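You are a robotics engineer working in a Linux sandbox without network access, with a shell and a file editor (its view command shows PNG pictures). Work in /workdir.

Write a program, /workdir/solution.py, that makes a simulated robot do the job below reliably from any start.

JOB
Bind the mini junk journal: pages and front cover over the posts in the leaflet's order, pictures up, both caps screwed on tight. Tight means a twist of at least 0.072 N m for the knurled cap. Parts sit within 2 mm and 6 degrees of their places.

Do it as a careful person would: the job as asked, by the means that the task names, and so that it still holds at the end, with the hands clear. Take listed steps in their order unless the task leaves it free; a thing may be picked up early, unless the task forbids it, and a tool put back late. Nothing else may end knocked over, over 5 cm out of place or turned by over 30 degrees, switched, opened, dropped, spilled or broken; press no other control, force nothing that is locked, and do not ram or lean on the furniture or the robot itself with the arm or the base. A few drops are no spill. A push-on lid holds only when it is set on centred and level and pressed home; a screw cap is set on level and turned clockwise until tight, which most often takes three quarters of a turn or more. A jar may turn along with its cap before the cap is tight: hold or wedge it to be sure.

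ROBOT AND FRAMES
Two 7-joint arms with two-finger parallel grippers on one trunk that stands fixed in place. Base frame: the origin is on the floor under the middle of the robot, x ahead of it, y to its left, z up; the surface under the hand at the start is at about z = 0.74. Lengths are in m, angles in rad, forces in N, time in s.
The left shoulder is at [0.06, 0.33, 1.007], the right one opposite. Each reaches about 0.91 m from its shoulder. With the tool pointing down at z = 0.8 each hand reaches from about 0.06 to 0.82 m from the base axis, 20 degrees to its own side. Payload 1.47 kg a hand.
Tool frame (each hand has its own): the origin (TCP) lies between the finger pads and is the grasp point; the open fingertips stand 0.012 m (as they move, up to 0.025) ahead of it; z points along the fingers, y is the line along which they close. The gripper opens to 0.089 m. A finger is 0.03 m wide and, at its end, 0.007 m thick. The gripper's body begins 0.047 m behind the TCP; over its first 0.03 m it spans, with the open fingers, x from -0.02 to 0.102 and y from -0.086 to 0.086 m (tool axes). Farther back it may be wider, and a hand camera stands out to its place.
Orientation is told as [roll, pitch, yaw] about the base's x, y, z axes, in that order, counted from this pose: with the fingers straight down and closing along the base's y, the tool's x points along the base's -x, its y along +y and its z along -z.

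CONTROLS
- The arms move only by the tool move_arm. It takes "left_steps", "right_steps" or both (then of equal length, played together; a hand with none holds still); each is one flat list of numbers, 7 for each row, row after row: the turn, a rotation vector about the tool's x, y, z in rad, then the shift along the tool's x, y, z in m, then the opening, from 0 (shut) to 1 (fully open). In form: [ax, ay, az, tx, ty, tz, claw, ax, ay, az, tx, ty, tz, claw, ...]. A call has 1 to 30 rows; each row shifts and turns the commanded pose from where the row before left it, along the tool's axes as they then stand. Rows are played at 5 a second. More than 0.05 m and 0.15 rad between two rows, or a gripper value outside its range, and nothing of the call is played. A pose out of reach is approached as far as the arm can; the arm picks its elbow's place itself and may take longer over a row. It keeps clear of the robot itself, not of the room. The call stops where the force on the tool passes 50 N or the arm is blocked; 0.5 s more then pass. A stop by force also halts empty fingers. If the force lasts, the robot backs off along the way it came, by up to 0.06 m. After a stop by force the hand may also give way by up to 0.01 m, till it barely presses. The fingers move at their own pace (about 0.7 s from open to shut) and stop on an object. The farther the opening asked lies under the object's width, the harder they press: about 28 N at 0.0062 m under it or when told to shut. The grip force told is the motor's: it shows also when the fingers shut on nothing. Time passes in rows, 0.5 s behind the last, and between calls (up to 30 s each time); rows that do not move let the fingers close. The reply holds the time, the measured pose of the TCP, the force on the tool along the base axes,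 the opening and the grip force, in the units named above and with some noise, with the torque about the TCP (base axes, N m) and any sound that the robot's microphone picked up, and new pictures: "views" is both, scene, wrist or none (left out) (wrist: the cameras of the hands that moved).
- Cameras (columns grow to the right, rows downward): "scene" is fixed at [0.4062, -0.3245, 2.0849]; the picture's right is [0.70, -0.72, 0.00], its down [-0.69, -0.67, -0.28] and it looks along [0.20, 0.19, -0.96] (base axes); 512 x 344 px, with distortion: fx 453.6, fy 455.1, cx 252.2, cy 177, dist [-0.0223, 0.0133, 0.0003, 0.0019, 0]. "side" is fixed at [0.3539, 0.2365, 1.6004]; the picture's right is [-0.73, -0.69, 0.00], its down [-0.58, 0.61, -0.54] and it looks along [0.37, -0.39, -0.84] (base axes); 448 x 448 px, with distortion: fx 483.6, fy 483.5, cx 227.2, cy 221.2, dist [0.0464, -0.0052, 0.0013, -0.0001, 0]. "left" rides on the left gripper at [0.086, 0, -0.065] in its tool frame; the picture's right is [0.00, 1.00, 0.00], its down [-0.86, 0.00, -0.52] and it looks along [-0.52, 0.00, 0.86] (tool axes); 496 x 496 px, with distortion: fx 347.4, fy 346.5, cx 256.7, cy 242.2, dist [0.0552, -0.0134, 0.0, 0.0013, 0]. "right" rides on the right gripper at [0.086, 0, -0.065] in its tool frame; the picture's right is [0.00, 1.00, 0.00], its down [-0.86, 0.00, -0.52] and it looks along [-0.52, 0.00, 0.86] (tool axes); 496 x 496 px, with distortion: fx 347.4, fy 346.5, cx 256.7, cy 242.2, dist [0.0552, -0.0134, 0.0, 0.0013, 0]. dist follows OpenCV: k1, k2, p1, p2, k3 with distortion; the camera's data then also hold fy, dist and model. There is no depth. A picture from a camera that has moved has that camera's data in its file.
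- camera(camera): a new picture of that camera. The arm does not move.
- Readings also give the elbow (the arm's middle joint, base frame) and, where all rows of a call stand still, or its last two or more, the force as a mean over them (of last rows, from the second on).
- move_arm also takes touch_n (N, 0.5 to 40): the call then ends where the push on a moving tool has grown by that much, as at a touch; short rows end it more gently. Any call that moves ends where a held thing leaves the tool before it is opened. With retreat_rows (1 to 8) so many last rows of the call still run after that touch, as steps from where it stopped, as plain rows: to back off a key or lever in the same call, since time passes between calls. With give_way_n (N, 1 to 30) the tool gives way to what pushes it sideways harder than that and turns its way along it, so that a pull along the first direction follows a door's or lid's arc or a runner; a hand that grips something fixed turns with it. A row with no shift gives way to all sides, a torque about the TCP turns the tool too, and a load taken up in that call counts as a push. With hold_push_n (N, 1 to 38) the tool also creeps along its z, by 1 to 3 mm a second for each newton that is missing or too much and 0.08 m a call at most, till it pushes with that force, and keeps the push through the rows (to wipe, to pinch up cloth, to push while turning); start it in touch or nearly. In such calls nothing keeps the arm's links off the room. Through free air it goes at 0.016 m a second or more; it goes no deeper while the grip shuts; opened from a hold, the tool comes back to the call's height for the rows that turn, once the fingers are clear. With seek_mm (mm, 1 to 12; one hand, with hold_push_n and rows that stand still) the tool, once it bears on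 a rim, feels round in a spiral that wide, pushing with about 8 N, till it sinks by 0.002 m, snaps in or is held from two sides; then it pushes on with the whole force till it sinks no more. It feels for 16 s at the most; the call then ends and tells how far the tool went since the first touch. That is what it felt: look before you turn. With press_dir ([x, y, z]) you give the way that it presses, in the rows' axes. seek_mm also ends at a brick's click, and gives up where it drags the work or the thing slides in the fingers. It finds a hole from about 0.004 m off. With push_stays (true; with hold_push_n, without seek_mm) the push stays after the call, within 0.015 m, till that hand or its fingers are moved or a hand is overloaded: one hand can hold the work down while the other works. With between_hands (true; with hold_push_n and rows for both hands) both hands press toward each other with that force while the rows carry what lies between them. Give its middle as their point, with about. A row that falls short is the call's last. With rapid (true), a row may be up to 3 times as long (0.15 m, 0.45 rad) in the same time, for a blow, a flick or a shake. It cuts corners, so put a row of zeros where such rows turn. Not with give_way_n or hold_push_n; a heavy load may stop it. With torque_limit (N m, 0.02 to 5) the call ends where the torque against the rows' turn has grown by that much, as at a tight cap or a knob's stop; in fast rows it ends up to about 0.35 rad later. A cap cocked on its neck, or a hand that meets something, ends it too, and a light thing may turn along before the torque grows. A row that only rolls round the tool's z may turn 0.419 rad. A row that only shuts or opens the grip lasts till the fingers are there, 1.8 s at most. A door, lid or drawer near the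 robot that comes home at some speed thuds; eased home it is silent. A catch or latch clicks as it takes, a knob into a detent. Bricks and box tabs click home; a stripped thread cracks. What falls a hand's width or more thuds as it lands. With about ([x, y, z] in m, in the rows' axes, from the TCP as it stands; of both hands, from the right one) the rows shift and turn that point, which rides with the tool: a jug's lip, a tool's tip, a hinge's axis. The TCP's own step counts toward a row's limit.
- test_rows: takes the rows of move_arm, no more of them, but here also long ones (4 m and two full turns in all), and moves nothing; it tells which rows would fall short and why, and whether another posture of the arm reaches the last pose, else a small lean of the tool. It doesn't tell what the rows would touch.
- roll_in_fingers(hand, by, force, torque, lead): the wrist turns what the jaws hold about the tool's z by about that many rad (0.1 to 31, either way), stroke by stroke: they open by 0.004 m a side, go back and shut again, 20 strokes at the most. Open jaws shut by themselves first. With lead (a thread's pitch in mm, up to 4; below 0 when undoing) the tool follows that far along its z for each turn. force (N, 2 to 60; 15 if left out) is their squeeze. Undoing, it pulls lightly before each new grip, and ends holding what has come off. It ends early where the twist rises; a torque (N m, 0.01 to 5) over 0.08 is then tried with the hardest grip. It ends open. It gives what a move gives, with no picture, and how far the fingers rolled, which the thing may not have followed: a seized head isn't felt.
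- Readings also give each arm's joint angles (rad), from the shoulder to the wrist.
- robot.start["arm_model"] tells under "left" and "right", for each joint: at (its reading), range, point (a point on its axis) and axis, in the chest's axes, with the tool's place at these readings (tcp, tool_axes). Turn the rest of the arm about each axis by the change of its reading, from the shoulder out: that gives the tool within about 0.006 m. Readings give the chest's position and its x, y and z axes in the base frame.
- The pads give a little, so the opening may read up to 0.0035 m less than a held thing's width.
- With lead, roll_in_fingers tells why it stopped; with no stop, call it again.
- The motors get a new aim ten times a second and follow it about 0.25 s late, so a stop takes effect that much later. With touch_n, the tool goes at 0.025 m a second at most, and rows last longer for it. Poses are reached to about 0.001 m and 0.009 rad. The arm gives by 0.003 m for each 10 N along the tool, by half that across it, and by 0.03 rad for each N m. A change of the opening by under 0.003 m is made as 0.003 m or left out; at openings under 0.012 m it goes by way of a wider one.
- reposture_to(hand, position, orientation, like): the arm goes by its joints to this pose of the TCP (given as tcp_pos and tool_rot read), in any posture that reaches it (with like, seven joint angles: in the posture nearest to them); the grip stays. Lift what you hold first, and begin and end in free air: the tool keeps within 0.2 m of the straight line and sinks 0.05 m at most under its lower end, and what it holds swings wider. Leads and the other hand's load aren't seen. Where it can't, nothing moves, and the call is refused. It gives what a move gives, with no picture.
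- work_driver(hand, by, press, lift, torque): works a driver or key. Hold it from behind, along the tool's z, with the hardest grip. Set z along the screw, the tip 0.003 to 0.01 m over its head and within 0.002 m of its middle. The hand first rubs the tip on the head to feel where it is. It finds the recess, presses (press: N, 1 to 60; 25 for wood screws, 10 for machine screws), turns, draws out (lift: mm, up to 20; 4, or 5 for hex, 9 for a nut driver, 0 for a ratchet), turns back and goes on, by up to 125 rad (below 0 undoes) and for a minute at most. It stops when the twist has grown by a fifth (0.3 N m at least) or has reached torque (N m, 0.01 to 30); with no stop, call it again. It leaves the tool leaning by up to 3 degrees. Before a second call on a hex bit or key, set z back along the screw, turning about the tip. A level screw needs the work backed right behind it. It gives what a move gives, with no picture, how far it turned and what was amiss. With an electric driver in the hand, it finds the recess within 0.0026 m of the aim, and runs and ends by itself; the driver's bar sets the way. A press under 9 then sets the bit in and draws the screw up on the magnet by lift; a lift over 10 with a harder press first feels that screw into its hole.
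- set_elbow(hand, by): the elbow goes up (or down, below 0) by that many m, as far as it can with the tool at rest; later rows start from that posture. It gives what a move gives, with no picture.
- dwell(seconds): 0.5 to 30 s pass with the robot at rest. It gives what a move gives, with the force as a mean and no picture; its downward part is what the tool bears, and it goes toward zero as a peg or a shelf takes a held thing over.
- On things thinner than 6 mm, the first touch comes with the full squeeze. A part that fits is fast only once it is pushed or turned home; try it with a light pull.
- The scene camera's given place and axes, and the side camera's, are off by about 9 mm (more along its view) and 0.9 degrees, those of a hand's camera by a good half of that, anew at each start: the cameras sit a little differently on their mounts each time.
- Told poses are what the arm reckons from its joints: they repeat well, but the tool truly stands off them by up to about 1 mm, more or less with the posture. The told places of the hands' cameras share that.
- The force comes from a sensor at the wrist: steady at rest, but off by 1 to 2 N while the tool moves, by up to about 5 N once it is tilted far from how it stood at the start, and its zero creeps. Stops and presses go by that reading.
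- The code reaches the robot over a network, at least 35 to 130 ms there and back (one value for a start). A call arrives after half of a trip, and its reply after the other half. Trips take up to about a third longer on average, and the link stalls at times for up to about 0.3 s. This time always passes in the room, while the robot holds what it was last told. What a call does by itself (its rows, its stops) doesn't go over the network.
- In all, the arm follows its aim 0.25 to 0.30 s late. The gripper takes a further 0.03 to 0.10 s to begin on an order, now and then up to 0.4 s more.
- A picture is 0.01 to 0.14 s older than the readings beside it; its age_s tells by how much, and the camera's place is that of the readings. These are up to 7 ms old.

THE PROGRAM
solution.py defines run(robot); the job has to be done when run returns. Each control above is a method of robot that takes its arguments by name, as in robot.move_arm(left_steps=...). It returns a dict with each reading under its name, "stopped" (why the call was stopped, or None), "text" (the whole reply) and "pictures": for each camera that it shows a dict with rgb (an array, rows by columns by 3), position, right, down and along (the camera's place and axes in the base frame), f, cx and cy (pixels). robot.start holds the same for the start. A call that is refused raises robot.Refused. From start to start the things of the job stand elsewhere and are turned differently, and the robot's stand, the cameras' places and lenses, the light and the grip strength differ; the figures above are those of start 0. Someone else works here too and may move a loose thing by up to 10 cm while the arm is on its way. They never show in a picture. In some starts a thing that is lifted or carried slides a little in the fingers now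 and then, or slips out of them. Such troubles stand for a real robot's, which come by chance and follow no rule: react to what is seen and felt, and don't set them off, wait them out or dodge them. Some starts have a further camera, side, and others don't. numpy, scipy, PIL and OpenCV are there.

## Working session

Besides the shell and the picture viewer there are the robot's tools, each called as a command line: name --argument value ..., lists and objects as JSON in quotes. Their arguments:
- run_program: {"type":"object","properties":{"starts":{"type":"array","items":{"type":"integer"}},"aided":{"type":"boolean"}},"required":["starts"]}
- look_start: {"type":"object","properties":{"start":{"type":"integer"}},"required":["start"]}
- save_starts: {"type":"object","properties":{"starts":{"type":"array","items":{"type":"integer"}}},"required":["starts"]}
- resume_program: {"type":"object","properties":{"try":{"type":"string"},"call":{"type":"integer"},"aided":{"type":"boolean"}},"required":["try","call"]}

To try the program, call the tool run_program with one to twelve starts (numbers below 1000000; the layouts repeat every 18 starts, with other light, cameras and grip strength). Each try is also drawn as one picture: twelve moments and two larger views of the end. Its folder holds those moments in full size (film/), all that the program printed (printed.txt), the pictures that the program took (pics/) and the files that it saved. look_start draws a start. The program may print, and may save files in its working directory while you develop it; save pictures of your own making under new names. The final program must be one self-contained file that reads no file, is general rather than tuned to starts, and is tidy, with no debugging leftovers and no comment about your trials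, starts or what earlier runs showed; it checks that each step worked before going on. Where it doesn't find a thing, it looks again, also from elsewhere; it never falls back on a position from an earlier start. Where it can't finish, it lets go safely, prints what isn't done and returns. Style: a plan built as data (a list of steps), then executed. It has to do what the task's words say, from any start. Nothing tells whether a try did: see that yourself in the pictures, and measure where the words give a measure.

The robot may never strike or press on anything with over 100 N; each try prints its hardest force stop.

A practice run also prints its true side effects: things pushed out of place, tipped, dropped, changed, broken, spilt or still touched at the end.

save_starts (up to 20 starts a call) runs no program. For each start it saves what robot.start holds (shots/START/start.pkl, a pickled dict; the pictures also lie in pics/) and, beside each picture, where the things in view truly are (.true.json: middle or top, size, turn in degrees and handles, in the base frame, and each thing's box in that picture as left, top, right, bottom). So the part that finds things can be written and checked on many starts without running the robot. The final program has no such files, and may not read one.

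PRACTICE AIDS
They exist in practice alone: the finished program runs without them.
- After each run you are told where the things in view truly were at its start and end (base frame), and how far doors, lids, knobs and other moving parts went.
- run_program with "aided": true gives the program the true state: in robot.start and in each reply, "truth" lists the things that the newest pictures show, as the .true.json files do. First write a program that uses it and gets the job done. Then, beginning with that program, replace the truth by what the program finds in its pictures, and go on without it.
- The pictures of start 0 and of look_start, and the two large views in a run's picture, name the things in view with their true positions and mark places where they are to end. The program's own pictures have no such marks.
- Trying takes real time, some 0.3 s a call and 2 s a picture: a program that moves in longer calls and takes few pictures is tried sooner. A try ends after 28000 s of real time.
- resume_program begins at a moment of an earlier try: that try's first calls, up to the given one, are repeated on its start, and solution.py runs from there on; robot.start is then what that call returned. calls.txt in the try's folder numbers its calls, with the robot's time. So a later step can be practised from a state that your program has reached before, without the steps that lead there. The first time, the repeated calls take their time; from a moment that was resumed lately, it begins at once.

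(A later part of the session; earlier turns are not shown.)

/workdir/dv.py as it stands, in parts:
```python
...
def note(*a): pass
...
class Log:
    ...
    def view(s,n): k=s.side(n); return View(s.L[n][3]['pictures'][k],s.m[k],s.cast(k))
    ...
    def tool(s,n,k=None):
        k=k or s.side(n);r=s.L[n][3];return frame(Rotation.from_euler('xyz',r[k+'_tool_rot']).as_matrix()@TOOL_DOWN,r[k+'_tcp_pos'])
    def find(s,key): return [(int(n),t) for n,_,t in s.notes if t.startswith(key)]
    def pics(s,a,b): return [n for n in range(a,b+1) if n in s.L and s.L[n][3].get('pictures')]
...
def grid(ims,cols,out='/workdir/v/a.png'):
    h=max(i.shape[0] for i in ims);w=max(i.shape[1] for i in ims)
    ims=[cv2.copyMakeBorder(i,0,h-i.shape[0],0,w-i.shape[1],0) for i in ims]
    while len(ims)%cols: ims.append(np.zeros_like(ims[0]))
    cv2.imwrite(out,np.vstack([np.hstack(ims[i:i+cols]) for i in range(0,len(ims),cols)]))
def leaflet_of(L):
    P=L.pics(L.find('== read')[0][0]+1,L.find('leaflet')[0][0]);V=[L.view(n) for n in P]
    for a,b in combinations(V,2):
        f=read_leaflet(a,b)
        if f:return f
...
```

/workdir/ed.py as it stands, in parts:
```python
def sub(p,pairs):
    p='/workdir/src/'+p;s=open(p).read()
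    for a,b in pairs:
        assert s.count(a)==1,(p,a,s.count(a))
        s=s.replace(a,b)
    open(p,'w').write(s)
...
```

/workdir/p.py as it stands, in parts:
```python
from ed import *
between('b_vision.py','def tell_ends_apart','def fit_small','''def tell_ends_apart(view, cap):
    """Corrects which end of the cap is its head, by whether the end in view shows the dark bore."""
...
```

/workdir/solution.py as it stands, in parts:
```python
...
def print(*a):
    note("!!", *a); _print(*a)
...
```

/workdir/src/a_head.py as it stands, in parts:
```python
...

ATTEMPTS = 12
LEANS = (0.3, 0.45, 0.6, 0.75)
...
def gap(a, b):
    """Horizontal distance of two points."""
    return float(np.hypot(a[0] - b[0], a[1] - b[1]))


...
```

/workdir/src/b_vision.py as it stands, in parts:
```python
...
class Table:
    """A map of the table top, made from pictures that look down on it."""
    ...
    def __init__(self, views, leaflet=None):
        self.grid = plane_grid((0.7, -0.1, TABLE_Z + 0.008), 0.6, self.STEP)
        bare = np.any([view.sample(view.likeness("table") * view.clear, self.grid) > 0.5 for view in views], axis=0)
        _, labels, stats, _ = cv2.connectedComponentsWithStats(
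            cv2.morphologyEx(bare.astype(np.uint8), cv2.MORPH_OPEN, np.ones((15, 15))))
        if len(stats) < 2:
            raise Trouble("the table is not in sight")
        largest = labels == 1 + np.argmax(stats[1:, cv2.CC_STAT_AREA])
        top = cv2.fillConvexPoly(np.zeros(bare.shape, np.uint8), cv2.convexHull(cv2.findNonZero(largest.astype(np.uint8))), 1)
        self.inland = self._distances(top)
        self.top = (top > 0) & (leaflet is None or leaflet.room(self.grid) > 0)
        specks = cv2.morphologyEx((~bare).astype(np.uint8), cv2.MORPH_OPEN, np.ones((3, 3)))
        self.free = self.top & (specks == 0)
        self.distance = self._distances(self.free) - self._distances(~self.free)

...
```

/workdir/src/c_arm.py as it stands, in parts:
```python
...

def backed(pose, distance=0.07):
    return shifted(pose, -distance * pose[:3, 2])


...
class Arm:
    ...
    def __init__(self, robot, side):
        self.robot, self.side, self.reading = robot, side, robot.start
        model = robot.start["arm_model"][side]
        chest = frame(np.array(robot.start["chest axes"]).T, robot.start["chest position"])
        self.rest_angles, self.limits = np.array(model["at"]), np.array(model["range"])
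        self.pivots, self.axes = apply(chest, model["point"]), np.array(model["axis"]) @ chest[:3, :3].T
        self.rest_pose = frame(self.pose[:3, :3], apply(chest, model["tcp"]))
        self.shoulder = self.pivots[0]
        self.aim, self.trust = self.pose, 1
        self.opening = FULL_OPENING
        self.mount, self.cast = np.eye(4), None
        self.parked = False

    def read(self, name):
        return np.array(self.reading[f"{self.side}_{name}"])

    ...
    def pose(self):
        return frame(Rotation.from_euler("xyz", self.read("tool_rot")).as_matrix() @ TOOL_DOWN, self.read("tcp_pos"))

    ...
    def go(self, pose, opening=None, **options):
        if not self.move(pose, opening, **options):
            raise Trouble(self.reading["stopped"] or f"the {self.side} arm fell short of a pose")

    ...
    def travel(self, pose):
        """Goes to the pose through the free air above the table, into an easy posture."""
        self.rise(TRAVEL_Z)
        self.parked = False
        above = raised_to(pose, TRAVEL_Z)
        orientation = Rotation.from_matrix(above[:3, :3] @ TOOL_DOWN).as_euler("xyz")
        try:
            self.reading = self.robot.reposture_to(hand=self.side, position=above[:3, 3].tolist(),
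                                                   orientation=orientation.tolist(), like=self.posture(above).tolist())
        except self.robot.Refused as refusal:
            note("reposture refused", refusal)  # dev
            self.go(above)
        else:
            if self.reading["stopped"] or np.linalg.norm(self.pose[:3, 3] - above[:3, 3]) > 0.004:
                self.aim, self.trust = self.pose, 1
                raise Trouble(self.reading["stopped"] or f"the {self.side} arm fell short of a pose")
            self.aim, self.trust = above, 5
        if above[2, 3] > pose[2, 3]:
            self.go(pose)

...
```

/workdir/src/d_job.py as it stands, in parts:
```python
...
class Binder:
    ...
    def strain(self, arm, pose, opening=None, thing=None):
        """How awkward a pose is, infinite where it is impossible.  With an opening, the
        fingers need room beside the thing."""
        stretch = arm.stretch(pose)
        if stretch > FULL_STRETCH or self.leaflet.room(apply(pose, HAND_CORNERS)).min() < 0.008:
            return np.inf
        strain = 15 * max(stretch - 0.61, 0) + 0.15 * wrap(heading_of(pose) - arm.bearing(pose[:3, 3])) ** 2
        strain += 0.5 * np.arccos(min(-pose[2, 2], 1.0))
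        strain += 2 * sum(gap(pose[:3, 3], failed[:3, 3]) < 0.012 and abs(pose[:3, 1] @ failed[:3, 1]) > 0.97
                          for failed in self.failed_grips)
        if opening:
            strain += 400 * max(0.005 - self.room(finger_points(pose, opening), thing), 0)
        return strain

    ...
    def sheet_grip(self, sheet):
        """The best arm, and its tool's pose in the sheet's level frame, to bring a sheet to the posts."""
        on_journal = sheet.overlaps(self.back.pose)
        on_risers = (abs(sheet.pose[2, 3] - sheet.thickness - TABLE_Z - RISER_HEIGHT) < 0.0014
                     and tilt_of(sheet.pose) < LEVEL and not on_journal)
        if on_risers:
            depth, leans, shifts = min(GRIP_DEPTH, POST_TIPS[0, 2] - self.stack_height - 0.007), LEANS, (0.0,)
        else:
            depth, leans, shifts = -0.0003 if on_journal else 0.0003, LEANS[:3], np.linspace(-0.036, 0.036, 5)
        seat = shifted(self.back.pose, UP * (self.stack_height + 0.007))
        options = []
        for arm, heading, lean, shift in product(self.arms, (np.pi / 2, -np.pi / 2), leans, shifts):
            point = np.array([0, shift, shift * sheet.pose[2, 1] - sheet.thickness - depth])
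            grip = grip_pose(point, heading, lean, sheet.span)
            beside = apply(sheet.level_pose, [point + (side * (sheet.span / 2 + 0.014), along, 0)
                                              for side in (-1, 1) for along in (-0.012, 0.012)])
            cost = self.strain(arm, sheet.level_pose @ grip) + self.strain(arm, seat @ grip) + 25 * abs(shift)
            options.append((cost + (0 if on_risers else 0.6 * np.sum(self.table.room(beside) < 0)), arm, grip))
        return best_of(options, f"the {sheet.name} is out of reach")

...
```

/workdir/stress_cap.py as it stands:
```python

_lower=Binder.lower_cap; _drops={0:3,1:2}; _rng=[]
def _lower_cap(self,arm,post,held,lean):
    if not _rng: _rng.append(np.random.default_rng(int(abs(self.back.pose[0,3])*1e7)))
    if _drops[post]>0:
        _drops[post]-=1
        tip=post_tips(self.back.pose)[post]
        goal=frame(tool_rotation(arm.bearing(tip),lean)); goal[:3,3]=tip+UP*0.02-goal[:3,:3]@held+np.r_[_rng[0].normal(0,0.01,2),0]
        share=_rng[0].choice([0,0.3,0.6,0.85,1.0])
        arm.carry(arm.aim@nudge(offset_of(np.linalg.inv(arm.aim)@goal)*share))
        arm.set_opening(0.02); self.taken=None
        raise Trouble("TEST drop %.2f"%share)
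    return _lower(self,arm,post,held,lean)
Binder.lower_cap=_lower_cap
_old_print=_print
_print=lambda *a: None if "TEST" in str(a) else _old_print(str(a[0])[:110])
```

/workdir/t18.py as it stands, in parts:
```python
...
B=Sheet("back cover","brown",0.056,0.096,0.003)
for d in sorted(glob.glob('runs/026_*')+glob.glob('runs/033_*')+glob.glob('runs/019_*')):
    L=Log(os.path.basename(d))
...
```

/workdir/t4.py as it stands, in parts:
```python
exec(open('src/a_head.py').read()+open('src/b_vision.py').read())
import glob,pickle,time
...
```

View /workdir/v/a.png

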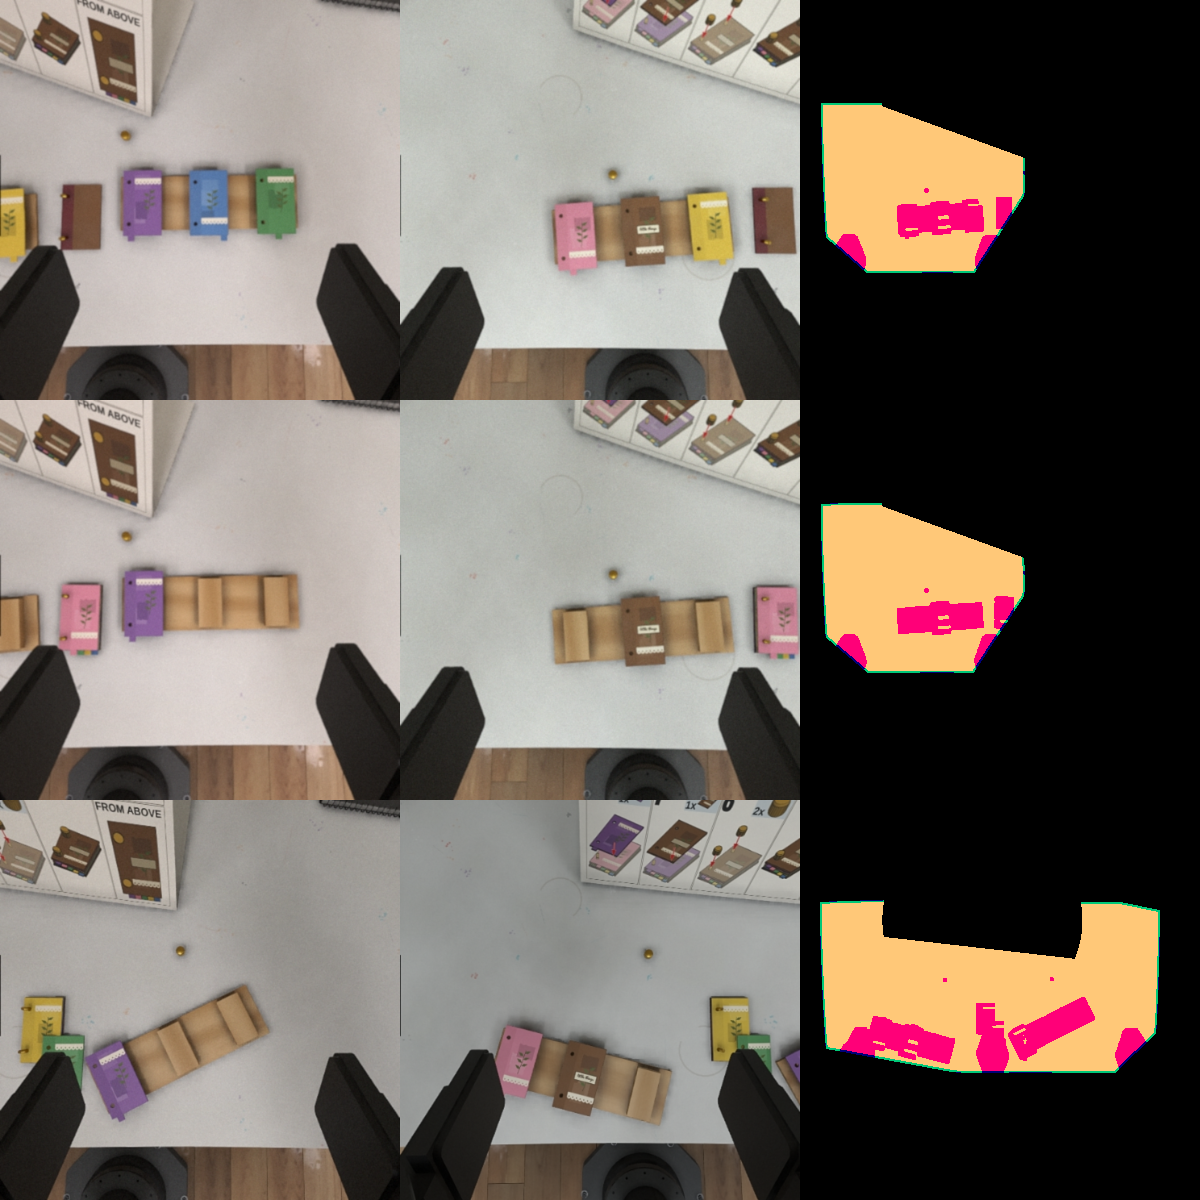

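```bash
cd /workdir; for r in 019_start15 019_start21 026_start103 026_start105 026_start111 033_start201 033_start255 033_start257 035_start105; do echo "$r: $(grep -B2 -A1 'reposture refused' runs/$r/notes.txt | cut -c1-75 | tr '\n' '|')"; done
```

```text
019_start15: 39 80s cal left pink page [-0.979 4.0 -11.1] [0.277 -0.0859 0.415] [0.991 0|39 80s == read the leaflet|45 92s reposture refused it found no way there; nothing moved|47 96s leaflet 3 Leaflet(order=['blue', 'yellow', 'green', 'pink', 'purple'|
019_start21: 39 79s cal left pink page [0.347 3.9 5.8] [-0.277 -0.540 0.141] [0.991 0.93|39 79s == read the leaflet|45 92s reposture refused it found no way there; nothing moved|47 98s leaflet 3 Leaflet(order=['blue', 'yellow', 'green', 'pink', 'purple'|
026_start103: 39 77s cal left pink page [-2.0 -5.6 12.6] [-0.234 0.396 0.0183] [0.991 0.9|39 77s == read the leaflet|45 88s reposture refused it found no way there; nothing moved|47 92s leaflet 3 Leaflet(order=['blue', 'yellow', 'green', 'pink', 'purple'|
026_start105: 39 81s cal left pink page [-7.0 -0.138 0.436] [-0.0651 0.178 -0.105] [0.982|39 81s == read the leaflet|45 93s reposture refused it found no way there; nothing moved|47 97s leaflet 3 Leaflet(order=['blue', 'yellow', 'green', 'pink', 'purple'|
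026_start111: 39 79s cal left pink page [-3.0 -0.264 -3.7] [-0.0420 0.222 0.251] [0.982 0|39 79s == read the leaflet|45 91s reposture refused it found no way there; nothing moved|47 96s leaflet 3 Leaflet(order=['blue', 'yellow', 'green', 'pink', 'purple'|
033_start201: 39 76s cal left pink page [3.2 -0.881 -3.2] [-0.760 0.538 -0.0341] [1.0 0.9|39 76s == read the leaflet|45 87s reposture refused it found no way there; nothing moved|47 91s leaflet 3 Leaflet(order=['blue', 'yellow', 'green', 'pink', 'purple'|
033_start255: 39 77s cal left pink page [-0.891 -1.6 3.8] [-0.416 0.300 -0.393] [1.0 0.95|39 77s == read the leaflet|45 88s reposture refused it found no way there; nothing moved|47 92s leaflet 3 Leaflet(order=['blue', 'yellow', 'green', 'pink', 'purple'|
033_start257: 39 76s cal left pink page [-3.2 -0.917 -0.656] [-0.0356 0.493 -0.0090] [0.9|39 76s == read the leaflet|45 88s reposture refused it found no way there; nothing moved|47 92s leaflet 3 Leaflet(order=['blue', 'yellow', 'green', 'pink', 'purple'|
035_start105: 39 77s cal left pink page [-7.2 -0.0651 0.415] [0.0500 0.232 -0.0499] [1.0 |39 77s == read the leaflet|45 88s reposture refused it found no way there; nothing moved|47 92s leaflet 3 Leaflet(order=['blue', 'yellow', 'green', 'pink', 'purple'|
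```

```bash
cd /workdir; python3 - <<'E'
from ed import *
sub('b_vision.py',[('''        largest = labels == 1 + np.argmax(stats[1:, cv2.CC_STAT_AREA])
        top = cv2.fillConvexPoly(np.zeros(bare.shape, np.uint8), cv2.convexHull(cv2.findNonZero(largest.astype(np.uint8))), 1)
''','''        areas = stats[1:, cv2.CC_STAT_AREA]
        expanses = np.isin(labels, 1 + np.flatnonzero(areas > areas.max() / 4)).astype(np.uint8)
        top = cv2.fillConvexPoly(np.zeros_like(expanses), cv2.convexHull(cv2.findNonZero(expanses)), 1)
''')])
sub('c_arm.py',[('''        self.parked = False

    def read''','''        self.parked = False
        self.refused = []       # poses to which it found no way

    def read'''),
('''            note("reposture refused", refusal)  # dev
            self.go(above)
''','''            note("reposture refused", above)  # dev
            self.refused.append(pose)
            self.go(above)
'''),
('except self.robot.Refused as refusal:','except self.robot.Refused:'),
('''def backed(pose''','''def on_same_line(pose, other):
    """Whether the tool comes at the same place in the same way in both poses."""
    x, y, z = (other[:3, 3] - pose[:3, 3]) @ pose[:3, :3]
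    return np.hypot(x, y) < 0.012 and abs(z) < 0.13 and abs(pose[:3, 1] @ other[:3, 1]) > 0.97


def backed(pose''')])
sub('d_job.py',[('''        strain += 2 * sum(gap(pose[:3, 3], failed[:3, 3]) < 0.012 and abs(pose[:3, 1] @ failed[:3, 1]) > 0.97
                          for failed in self.failed_grips)
''','''        strain += 2 * sum(on_same_line(pose, failed) for failed in self.failed_grips + arm.refused)
'''),
('cost = self.strain(arm, sheet.level_pose @ grip) + self.strain','cost = 1.2 * self.strain(arm, sheet.level_pose @ grip) + self.strain')])
sub('a_head.py',[('ATTEMPTS = 12','ATTEMPTS = 16')])
E
cat > t22.py <<'E'
from dv import *
import os
A=[]
for d in sorted(glob.glob('runs/035_*')+glob.glob('runs/033_*')+glob.glob('runs/026_*')):
    L=Log(os.path.basename(d))
    if not L.find('leaflet'): continue
    lf=leaflet_of(L)
    for n,t in L.find('caps')[:4]:
        V=[L.view(m) for m in L.pics(n-6,n)][-2:]
        T=Table(V,lf);P=T.grid[T.top]
        A.append((T.top.sum()*9e-6,P[:,0].min(),P[:,1].min(),P[:,1].max()))
print(len(A));print(np.percentile(A,[0,2,50,98,100],axis=0))
E
python3 t22.py; ./build.sh; cat stress_cap.py >> solution.py; cat >> solution.py <<'E'
def _print(*a):
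    s=str(a[0])
    if s.startswith(("Not done","The journal","Traceback")) or "Error" in s: _old_print(s[:60] if "Error" not in s else s)
E
cat > tro.sh <<'E'
#!/bin/bash
for d in /workdir/runs/$1_start*; do echo -n "${d##*start}: "; grep '!! ' $d/notes.txt | sed 's/put the \(.*\) over the posts: /\1: /; s/set the \(.*\) cap on its post: /\1: /; s/stopped in row.*left the tool.*/LEFT TOOL/; s/the fingers met something.*/MET/; s/the [a-z ]* is not between the fingers/MISSED/' | cut -d' ' -f4- | cut -c1-80 | uniq -c | tr -s ' ' | tr '\n' ';'; echo; done
E
chmod +x tro.sh
```

```text
100
[[ 0.38  0.48 -0.7   0.28]
 [ 0.39  0.48 -0.7   0.28]
 [ 0.41  0.48 -0.65  0.37]
 [ 0.45  0.53 -0.57  0.45]
 [ 0.45  0.53 -0.57  0.46]]
1737 solution.py
```

run_program --starts '[201,103,8,111,257,110,12,13]' --aided true

```text
start 201: the program ran to its end; ended at 1325 s after 720 calls; force stops 0; side effects: none; picture: runs/036_start201/film.png
truly, at the start (base frame, m): back cover middle [0.721, -0.204, 0.752], turned -80.0 degrees; blue journal page middle [0.651, -0.433, 0.759], turned -106.0 degrees; yellow journal page middle [0.632, -0.107, 0.759], turned -69.0 degrees; green journal page middle [0.624, -0.524, 0.759], turned -106.0 degrees; pink journal page middle [0.563, 0.07, 0.759], turned -69.0 degrees; purple journal page middle [0.677, -0.341, 0.759], turned -106.0 degrees; front cover middle [0.601, -0.017, 0.759], turned -69.0 degrees; knurled cap middle [0.717, -0.074, 0.747], turned 175.0 degrees; knurled cap middle [0.807, -0.273, 0.747], turned 175.0 degrees; drying board middle [0.601, -0.017, 0.749], turned -69.0 degrees
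truly, at the end (base frame, m): back cover middle [0.621, -0.206, 0.752], turned 82.0 degrees; blue journal page middle [0.625, -0.207, 0.744], turned 82.0 degrees; yellow journal page middle [0.625, -0.207, 0.746], turned 82.0 degrees; green journal page middle [0.625, -0.207, 0.748], turned 82.0 degrees; pink journal page middle [0.625, -0.207, 0.75], turned 82.0 degrees; purple journal page middle [0.624, -0.207, 0.752], turned 82.0 degrees; front cover middle [0.621, -0.206, 0.754], turned 82.0 degrees; knurled cap middle [0.589, -0.221, 0.762], turned -43.0 degrees; knurled cap middle [0.648, -0.23, 0.762], turned 147.0 degrees; drying board middle [0.654, -0.434, 0.749], turned -106.0 degrees
The journal is bound.

start 103: the program ran to its end; ended at 1338 s after 711 calls; force stops 0; side effects: none; picture: runs/036_start103/film.png
truly, at the start (base frame, m): back cover middle [0.749, -0.214, 0.752], turned 25.0 degrees; blue journal page middle [0.601, -0.393, 0.759], turned -92.0 degrees; yellow journal page middle [0.604, -0.038, 0.759], turned -113.0 degrees; green journal page middle [0.599, -0.488, 0.759], turned -92.0 degrees; pink journal page middle [0.68, 0.136, 0.759], turned -113.0 degrees; purple journal page middle [0.604, -0.298, 0.759], turned -92.0 degrees; front cover middle [0.645, 0.047, 0.759], turned -113.0 degrees; knurled cap middle [0.659, -0.184, 0.747], turned -177.0 degrees; knurled cap middle [0.73, -0.394, 0.747], turned -164.0 degrees; drying board middle [0.605, -0.393, 0.749], turned -92.0 degrees; drying board middle [0.645, 0.047, 0.749], turned -113.0 degrees
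truly, at the end (base frame, m): back cover middle [0.596, -0.173, 0.752], turned 89.0 degrees; blue journal page middle [0.6, -0.173, 0.744], turned 89.0 degrees; yellow journal page middle [0.6, -0.173, 0.746], turned 89.0 degrees; green journal page middle [0.6, -0.173, 0.748], turned 89.0 degrees; pink journal page middle [0.6, -0.173, 0.75], turned 89.0 degrees; purple journal page middle [0.6, -0.173, 0.752], turned 89.0 degrees; front cover middle [0.596, -0.173, 0.754], turned 89.0 degrees; knurled cap middle [0.566, -0.191, 0.762], turned 177.0 degrees; knurled cap middle [0.626, -0.192, 0.762], turned 62.0 degrees; drying board middle [0.605, -0.393, 0.749], turned -92.0 degrees
The journal is bound.

start 8: the program ran to its end; ended at 1188 s after 640 calls; force stops 0; side effects: none; picture: runs/036_start8/film.png
truly, at the start (base frame, m): back cover middle [0.737, -0.204, 0.752], turned -175.0 degrees; blue journal page middle [0.618, -0.437, 0.759], turned -56.0 degrees; yellow journal page middle [0.67, -0.087, 0.759], turned -79.0 degrees; green journal page middle [0.671, -0.515, 0.759], turned -56.0 degrees; pink journal page middle [0.633, 0.099, 0.759], turned -79.0 degrees; purple journal page middle [0.564, -0.358, 0.759], turned -56.0 degrees; front cover middle [0.655, 0.007, 0.759], turned -79.0 degrees; knurled cap middle [0.76, -0.115, 0.747], turned 171.0 degrees; knurled cap middle [0.779, -0.383, 0.747], turned 141.0 degrees; drying board middle [0.655, 0.007, 0.749], turned -79.0 degrees; drying board middle [0.621, -0.434, 0.749], turned -56.0 degrees
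truly, at the end (base frame, m): back cover middle [0.6, -0.196, 0.752], turned 89.0 degrees; blue journal page middle [0.603, -0.196, 0.744], turned 90.0 degrees; yellow journal page middle [0.603, -0.196, 0.746], turned 89.0 degrees; green journal page middle [0.603, -0.196, 0.748], turned 89.0 degrees; pink journal page middle [0.604, -0.196, 0.75], turned 89.0 degrees; purple journal page middle [0.603, -0.197, 0.752], turned 89.0 degrees; front cover middle [0.599, -0.196, 0.754], turned 89.0 degrees; knurled cap middle [0.629, -0.216, 0.762], turned 149.0 degrees; knurled cap middle [0.569, -0.215, 0.762], turned 118.0 degrees; drying board middle [0.621, -0.434, 0.749], turned -56.0 degrees
The journal is bound.

start 111: the program ran to its end; ended at 1273 s after 665 calls; force stops 0; side effects: none; picture: runs/036_start111/film.png
truly, at the start (base frame, m): back cover middle [0.721, -0.204, 0.752], turned -80.0 degrees; blue journal page middle [0.651, -0.433, 0.759], turned -106.0 degrees; yellow journal page middle [0.632, -0.107, 0.759], turned -69.0 degrees; green journal page middle [0.624, -0.524, 0.759], turned -106.0 degrees; pink journal page middle [0.563, 0.07, 0.759], turned -69.0 degrees; purple journal page middle [0.677, -0.341, 0.759], turned -106.0 degrees; front cover middle [0.601, -0.017, 0.759], turned -69.0 degrees; knurled cap middle [0.717, -0.074, 0.747], turned 175.0 degrees; knurled cap middle [0.807, -0.273, 0.747], turned 175.0 degrees; drying board middle [0.601, -0.017, 0.749], turned -69.0 degrees; drying board middle [0.654, -0.434, 0.749], turned -106.0 degrees
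truly, at the end (base frame, m): back cover middle [0.596, -0.208, 0.752], turned 82.0 degrees; blue journal page middle [0.599, -0.209, 0.744], turned 81.0 degrees; yellow journal page middle [0.599, -0.209, 0.746], turned 82.0 degrees; green journal page middle [0.599, -0.209, 0.748], turned 82.0 degrees; pink journal page middle [0.599, -0.209, 0.75], turned 82.0 degrees; purple journal page middle [0.599, -0.209, 0.752], turned 82.0 degrees; front cover middle [0.596, -0.208, 0.754], turned 82.0 degrees; knurled cap middle [0.563, -0.223, 0.762], turned -43.0 degrees; knurled cap middle [0.623, -0.231, 0.762], turned 87.0 degrees; drying board middle [0.654, -0.434, 0.749], turned -106.0 degrees
The journal is bound.

start 257: the program ran to its end; ended at 1377 s after 725 calls; force stops 0; side effects: none; picture: runs/036_start257/film.png
truly, at the start (base frame, m): back cover middle [0.742, -0.214, 0.752], turned -132.0 degrees; blue journal page middle [0.706, -0.476, 0.759], turned -74.0 degrees; yellow journal page middle [0.595, -0.22, 0.759], turned -91.0 degrees; green journal page middle [0.733, -0.567, 0.759], turned -74.0 degrees; pink journal page middle [0.597, -0.03, 0.759], turned -91.0 degrees; purple journal page middle [0.679, -0.385, 0.759], turned -74.0 degrees; front cover middle [0.6, -0.125, 0.759], turned -91.0 degrees; knurled cap middle [0.844, -0.136, 0.747], turned -8.0 degrees; knurled cap middle [0.808, -0.305, 0.747], turned 125.0 degrees; drying board middle [0.6, -0.125, 0.749], turned -91.0 degrees
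truly, at the end (base frame, m): back cover middle [0.656, 0.082, 0.752], turned 90.0 degrees; blue journal page middle [0.66, 0.082, 0.744], turned 89.0 degrees; yellow journal page middle [0.66, 0.082, 0.746], turned 89.0 degrees; green journal page middle [0.66, 0.082, 0.748], turned 89.0 degrees; pink journal page middle [0.66, 0.082, 0.75], turned 89.0 degrees; purple journal page middle [0.66, 0.082, 0.752], turned 89.0 degrees; front cover middle [0.656, 0.082, 0.754], turned 89.0 degrees; knurled cap middle [0.626, 0.063, 0.762], turned -155.0 degrees; knurled cap middle [0.686, 0.063, 0.762], turned 12.0 degrees; drying board middle [0.709, -0.475, 0.749], turned -74.0 degrees; drying board middle [0.6, -0.125, 0.749], turned -91.0 degrees
The journal is bound.

start 110: the program ran to its end; ended at 1252 s after 649 calls; force stops 0; side effects: none; picture: runs/036_start110/film.png
truly, at the start (base frame, m): back cover middle [0.687, -0.065, 0.752], turned -111.0 degrees; blue journal page middle [0.634, -0.293, 0.759], turned -112.0 degrees; yellow journal page middle [0.551, -0.088, 0.759], turned -89.0 degrees; green journal page middle [0.599, -0.382, 0.759], turned -112.0 degrees; pink journal page middle [0.548, 0.102, 0.759], turned -89.0 degrees; purple journal page middle [0.669, -0.205, 0.759], turned -112.0 degrees; front cover middle [0.553, 0.007, 0.759], turned -89.0 degrees; knurled cap middle [0.678, 0.097, 0.747], turned -24.0 degrees; knurled cap middle [0.75, -0.224, 0.747], turned 81.0 degrees; drying board middle [0.553, 0.007, 0.749], turned -89.0 degrees; drying board middle [0.638, -0.295, 0.749], turned -112.0 degrees
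truly, at the end (base frame, m): back cover middle [0.679, -0.089, 0.752], turned 79.0 degrees; blue journal page middle [0.683, -0.089, 0.744], turned 80.0 degrees; yellow journal page middle [0.682, -0.089, 0.746], turned 79.0 degrees; green journal page middle [0.682, -0.089, 0.748], turned 79.0 degrees; pink journal page middle [0.682, -0.089, 0.75], turned 79.0 degrees; purple journal page middle [0.682, -0.089, 0.752], turned 79.0 degrees; front cover middle [0.679, -0.089, 0.754], turned 79.0 degrees; knurled cap middle [0.704, -0.113, 0.762], turned 26.0 degrees; knurled cap middle [0.646, -0.101, 0.762], turned 78.0 degrees; drying board middle [0.638, -0.295, 0.749], turned -112.0 degrees
The journal is bound.

start 12: the program ran to its end; ended at 1220 s after 648 calls; force stops 0; side effects: none; picture: runs/036_start12/film.png
truly, at the start (base frame, m): back cover middle [0.653, -0.075, 0.752], turned 81.0 degrees; blue journal page middle [0.623, -0.368, 0.759], turned -66.0 degrees; yellow journal page middle [0.685, 0.042, 0.759], turned -64.0 degrees; green journal page middle [0.661, -0.455, 0.759], turned -66.0 degrees; pink journal page middle [0.6, 0.213, 0.759], turned -64.0 degrees; purple journal page middle [0.585, -0.281, 0.759], turned -66.0 degrees; front cover middle [0.646, 0.129, 0.759], turned -64.0 degrees; knurled cap middle [0.747, -0.074, 0.747], turned -123.0 degrees; knurled cap middle [0.758, -0.231, 0.747], turned -56.0 degrees; drying board middle [0.646, 0.129, 0.749], turned -64.0 degrees; drying board middle [0.626, -0.366, 0.749], turned -66.0 degrees
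truly, at the end (base frame, m): back cover middle [0.67, -0.077, 0.752], turned 88.0 degrees; blue journal page middle [0.674, -0.077, 0.744], turned 88.0 degrees; yellow journal page middle [0.674, -0.077, 0.746], turned 88.0 degrees; green journal page middle [0.673, -0.077, 0.748], turned 88.0 degrees; pink journal page middle [0.674, -0.077, 0.75], turned 88.0 degrees; purple journal page middle [0.674, -0.077, 0.752], turned 88.0 degrees; front cover middle [0.67, -0.077, 0.754], turned 88.0 degrees; knurled cap middle [0.639, -0.095, 0.762], turned 7.0 degrees; knurled cap middle [0.699, -0.097, 0.762], turned 138.0 degrees; drying board middle [0.626, -0.366, 0.749], turned -66.0 degrees
The journal is bound.

start 13: the program ran to its end; ended at 1389 s after 722 calls; force stops 0; side effects: none; picture: runs/036_start13/film.png
truly, at the start (base frame, m): back cover middle [0.749, -0.214, 0.752], turned 25.0 degrees; blue journal page middle [0.601, -0.393, 0.759], turned -92.0 degrees; yellow journal page middle [0.604, -0.038, 0.759], turned -113.0 degrees; green journal page middle [0.599, -0.488, 0.759], turned -92.0 degrees; pink journal page middle [0.68, 0.136, 0.759], turned -113.0 degrees; purple journal page middle [0.604, -0.298, 0.759], turned -92.0 degrees; front cover middle [0.645, 0.047, 0.759], turned -113.0 degrees; knurled cap middle [0.659, -0.184, 0.747], turned -177.0 degrees; knurled cap middle [0.73, -0.394, 0.747], turned -164.0 degrees; drying board middle [0.645, 0.047, 0.749], turned -113.0 degrees; drying board middle [0.605, -0.393, 0.749], turned -92.0 degrees
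truly, at the end (base frame, m): back cover middle [0.614, -0.182, 0.752], turned 81.0 degrees; blue journal page middle [0.618, -0.182, 0.744], turned 81.0 degrees; yellow journal page middle [0.618, -0.182, 0.746], turned 81.0 degrees; green journal page middle [0.617, -0.182, 0.748], turned 81.0 degrees; pink journal page middle [0.618, -0.182, 0.75], turned 81.0 degrees; purple journal page middle [0.618, -0.182, 0.752], turned 81.0 degrees; front cover middle [0.614, -0.182, 0.754], turned 81.0 degrees; knurled cap middle [0.582, -0.196, 0.762], turned -58.0 degrees; knurled cap middle [0.641, -0.205, 0.762], turned -78.0 degrees; drying board middle [0.605, -0.393, 0.749], turned -92.0 degrees
The journal is bound.
```

```bash
cd /workdir; ./tro.sh 036 | sed 's/ 1 first: TEST drop [0-9.]*;/ D1/g; s/ [0-9] second: TEST drop [0-9.]*;/ D2/g'; grep -h " levels " runs/036_*/notes.txt | cut -d' ' -f4- | tr '\n' ' '; echo; grep -h " inspect " runs/036_*/notes.txt | awk '{print $4, $(NF-1)}' | sort | uniq -c; grep -h "s held [01]" runs/036_*/notes.txt runs/035*/notes.txt | awk '$4<0.6' | head; grep -h "s down " runs/036_*/notes.txt | awk '{print $4}' | sort | uniq -c;  grep -h "cap down " runs/036_*/notes.txt | sed 's/[][]//g' | awk '{printf "%s ", $8}'
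```

```text
103:  1 purple page: the posts are not where they were; D1 D1 1 first: MISSED; D1 D2 D2 1 The journal is bound.;
110:  D1 2 first: TEST drop 0.00; D2 D2 1 The journal is bound.;
111:  D1 D1 D1 D2 D2 1 The journal is bound.;
12:  D1 2 first: TEST drop 0.30; 1 first: MISSED; D2 1 The journal is bound.;
13:  1 yellow page: the blue page is not where it was; D1 1 first: the right arm fell short of a pose; D1 D1 1 first: the cap has shifted in the fingers; D2 D2 1 The journal is bound.;
201:  D1 D1 1 first: MISSED; 3 first: MET; D1 D2 D2 1 The journal is bound.;
257:  D1 D1 D1 2 first: MISSED; D2 D2 1 The journal is bound.;
8:  3 first: TEST drop 0.30; D2 D2 1 second: no loose cap is in sight; 1 The journal is bound.;
[6.9 0.285] [7.1 0.812] [7.1 0.456] [6.8 1.4] [6.8 0.581] [1.2 5.5] [6.5 0.642] [1.4 4.8] [6.9 0.661] [7.0 0.638] [0.830 5.4] [1.7 1.1 5.2 4.5] [1.3 4.6] [1.1 4.3] [1.4 4.1] [1.6 4.2] [5.6 0.462] [7.0 0.682] [1.7 1.1 5.0 4.3] [0.994 1.8 5.7 5.2] 
     27 lying 0.7464
      2 lying 0.7534
      3 lying 0.7624
     59 upright 0.7464
      7 upright 0.7624
      3 upside 0.7464
228 408s held 0.588 [0.204 -0.155 1.4] [-1.2 6.6 -0.358]
     52 False
     11 True
-3.8 -1.7 -2.0 -1.3 -2.4 -4.0 -2.9 -4.9 -3.3 -3.7 -2.1 -1.4 -3.0 -5.1 -2.5 -3.4 -3.1 -3.3 -5.6 -1.6 -2.6 -1.6 -1.0 -1.2 -0.399 -1.5 -2.5 
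```

```bash
cd /workdir && ./build.sh && wc -l src/*.py solution.py && cat build.sh && ls
```

```text
1737 solution.py
   191 src/a_head.py
   534 src/b_vision.py
   209 src/c_arm.py
   711 src/d_job.py
    53 src/e_run.py
    39 src/z_dev.py
  1737 solution.py
  3474 total
#!/bin/bash
cd /workdir
if [ "$1" = final ]; then cat src/[a-e]_*.py | grep -v '# dev$' > solution.py; else cat src/[a-e]_*.py src/z_dev.py > solution.py; fi
python3 -c "import ast;ast.parse(open('solution.py').read())" && wc -l solution.py
body.py
body2.py
build.sh
common.py
dv.py
ed.py
fit0.py
lib0.py
m.py
mkx.py
mont.py
p.py
pics
runs
shots
sol_019.py
solution.py
src
start0
stress_cap.py
stress_page.py
t1.py
t10.py
t11.py
t12.py
t13.py
t14.py
t15.py
t16.py
t17.py
t18.py
t19.py
t2.py
t20.py
t21.py
t22.py
t3.py
t4.py
t5.py
t6.py
t7.py
t8.py
t9.py
tr.py
tro.sh
v
x004.npy
x1.py
x2.py
```

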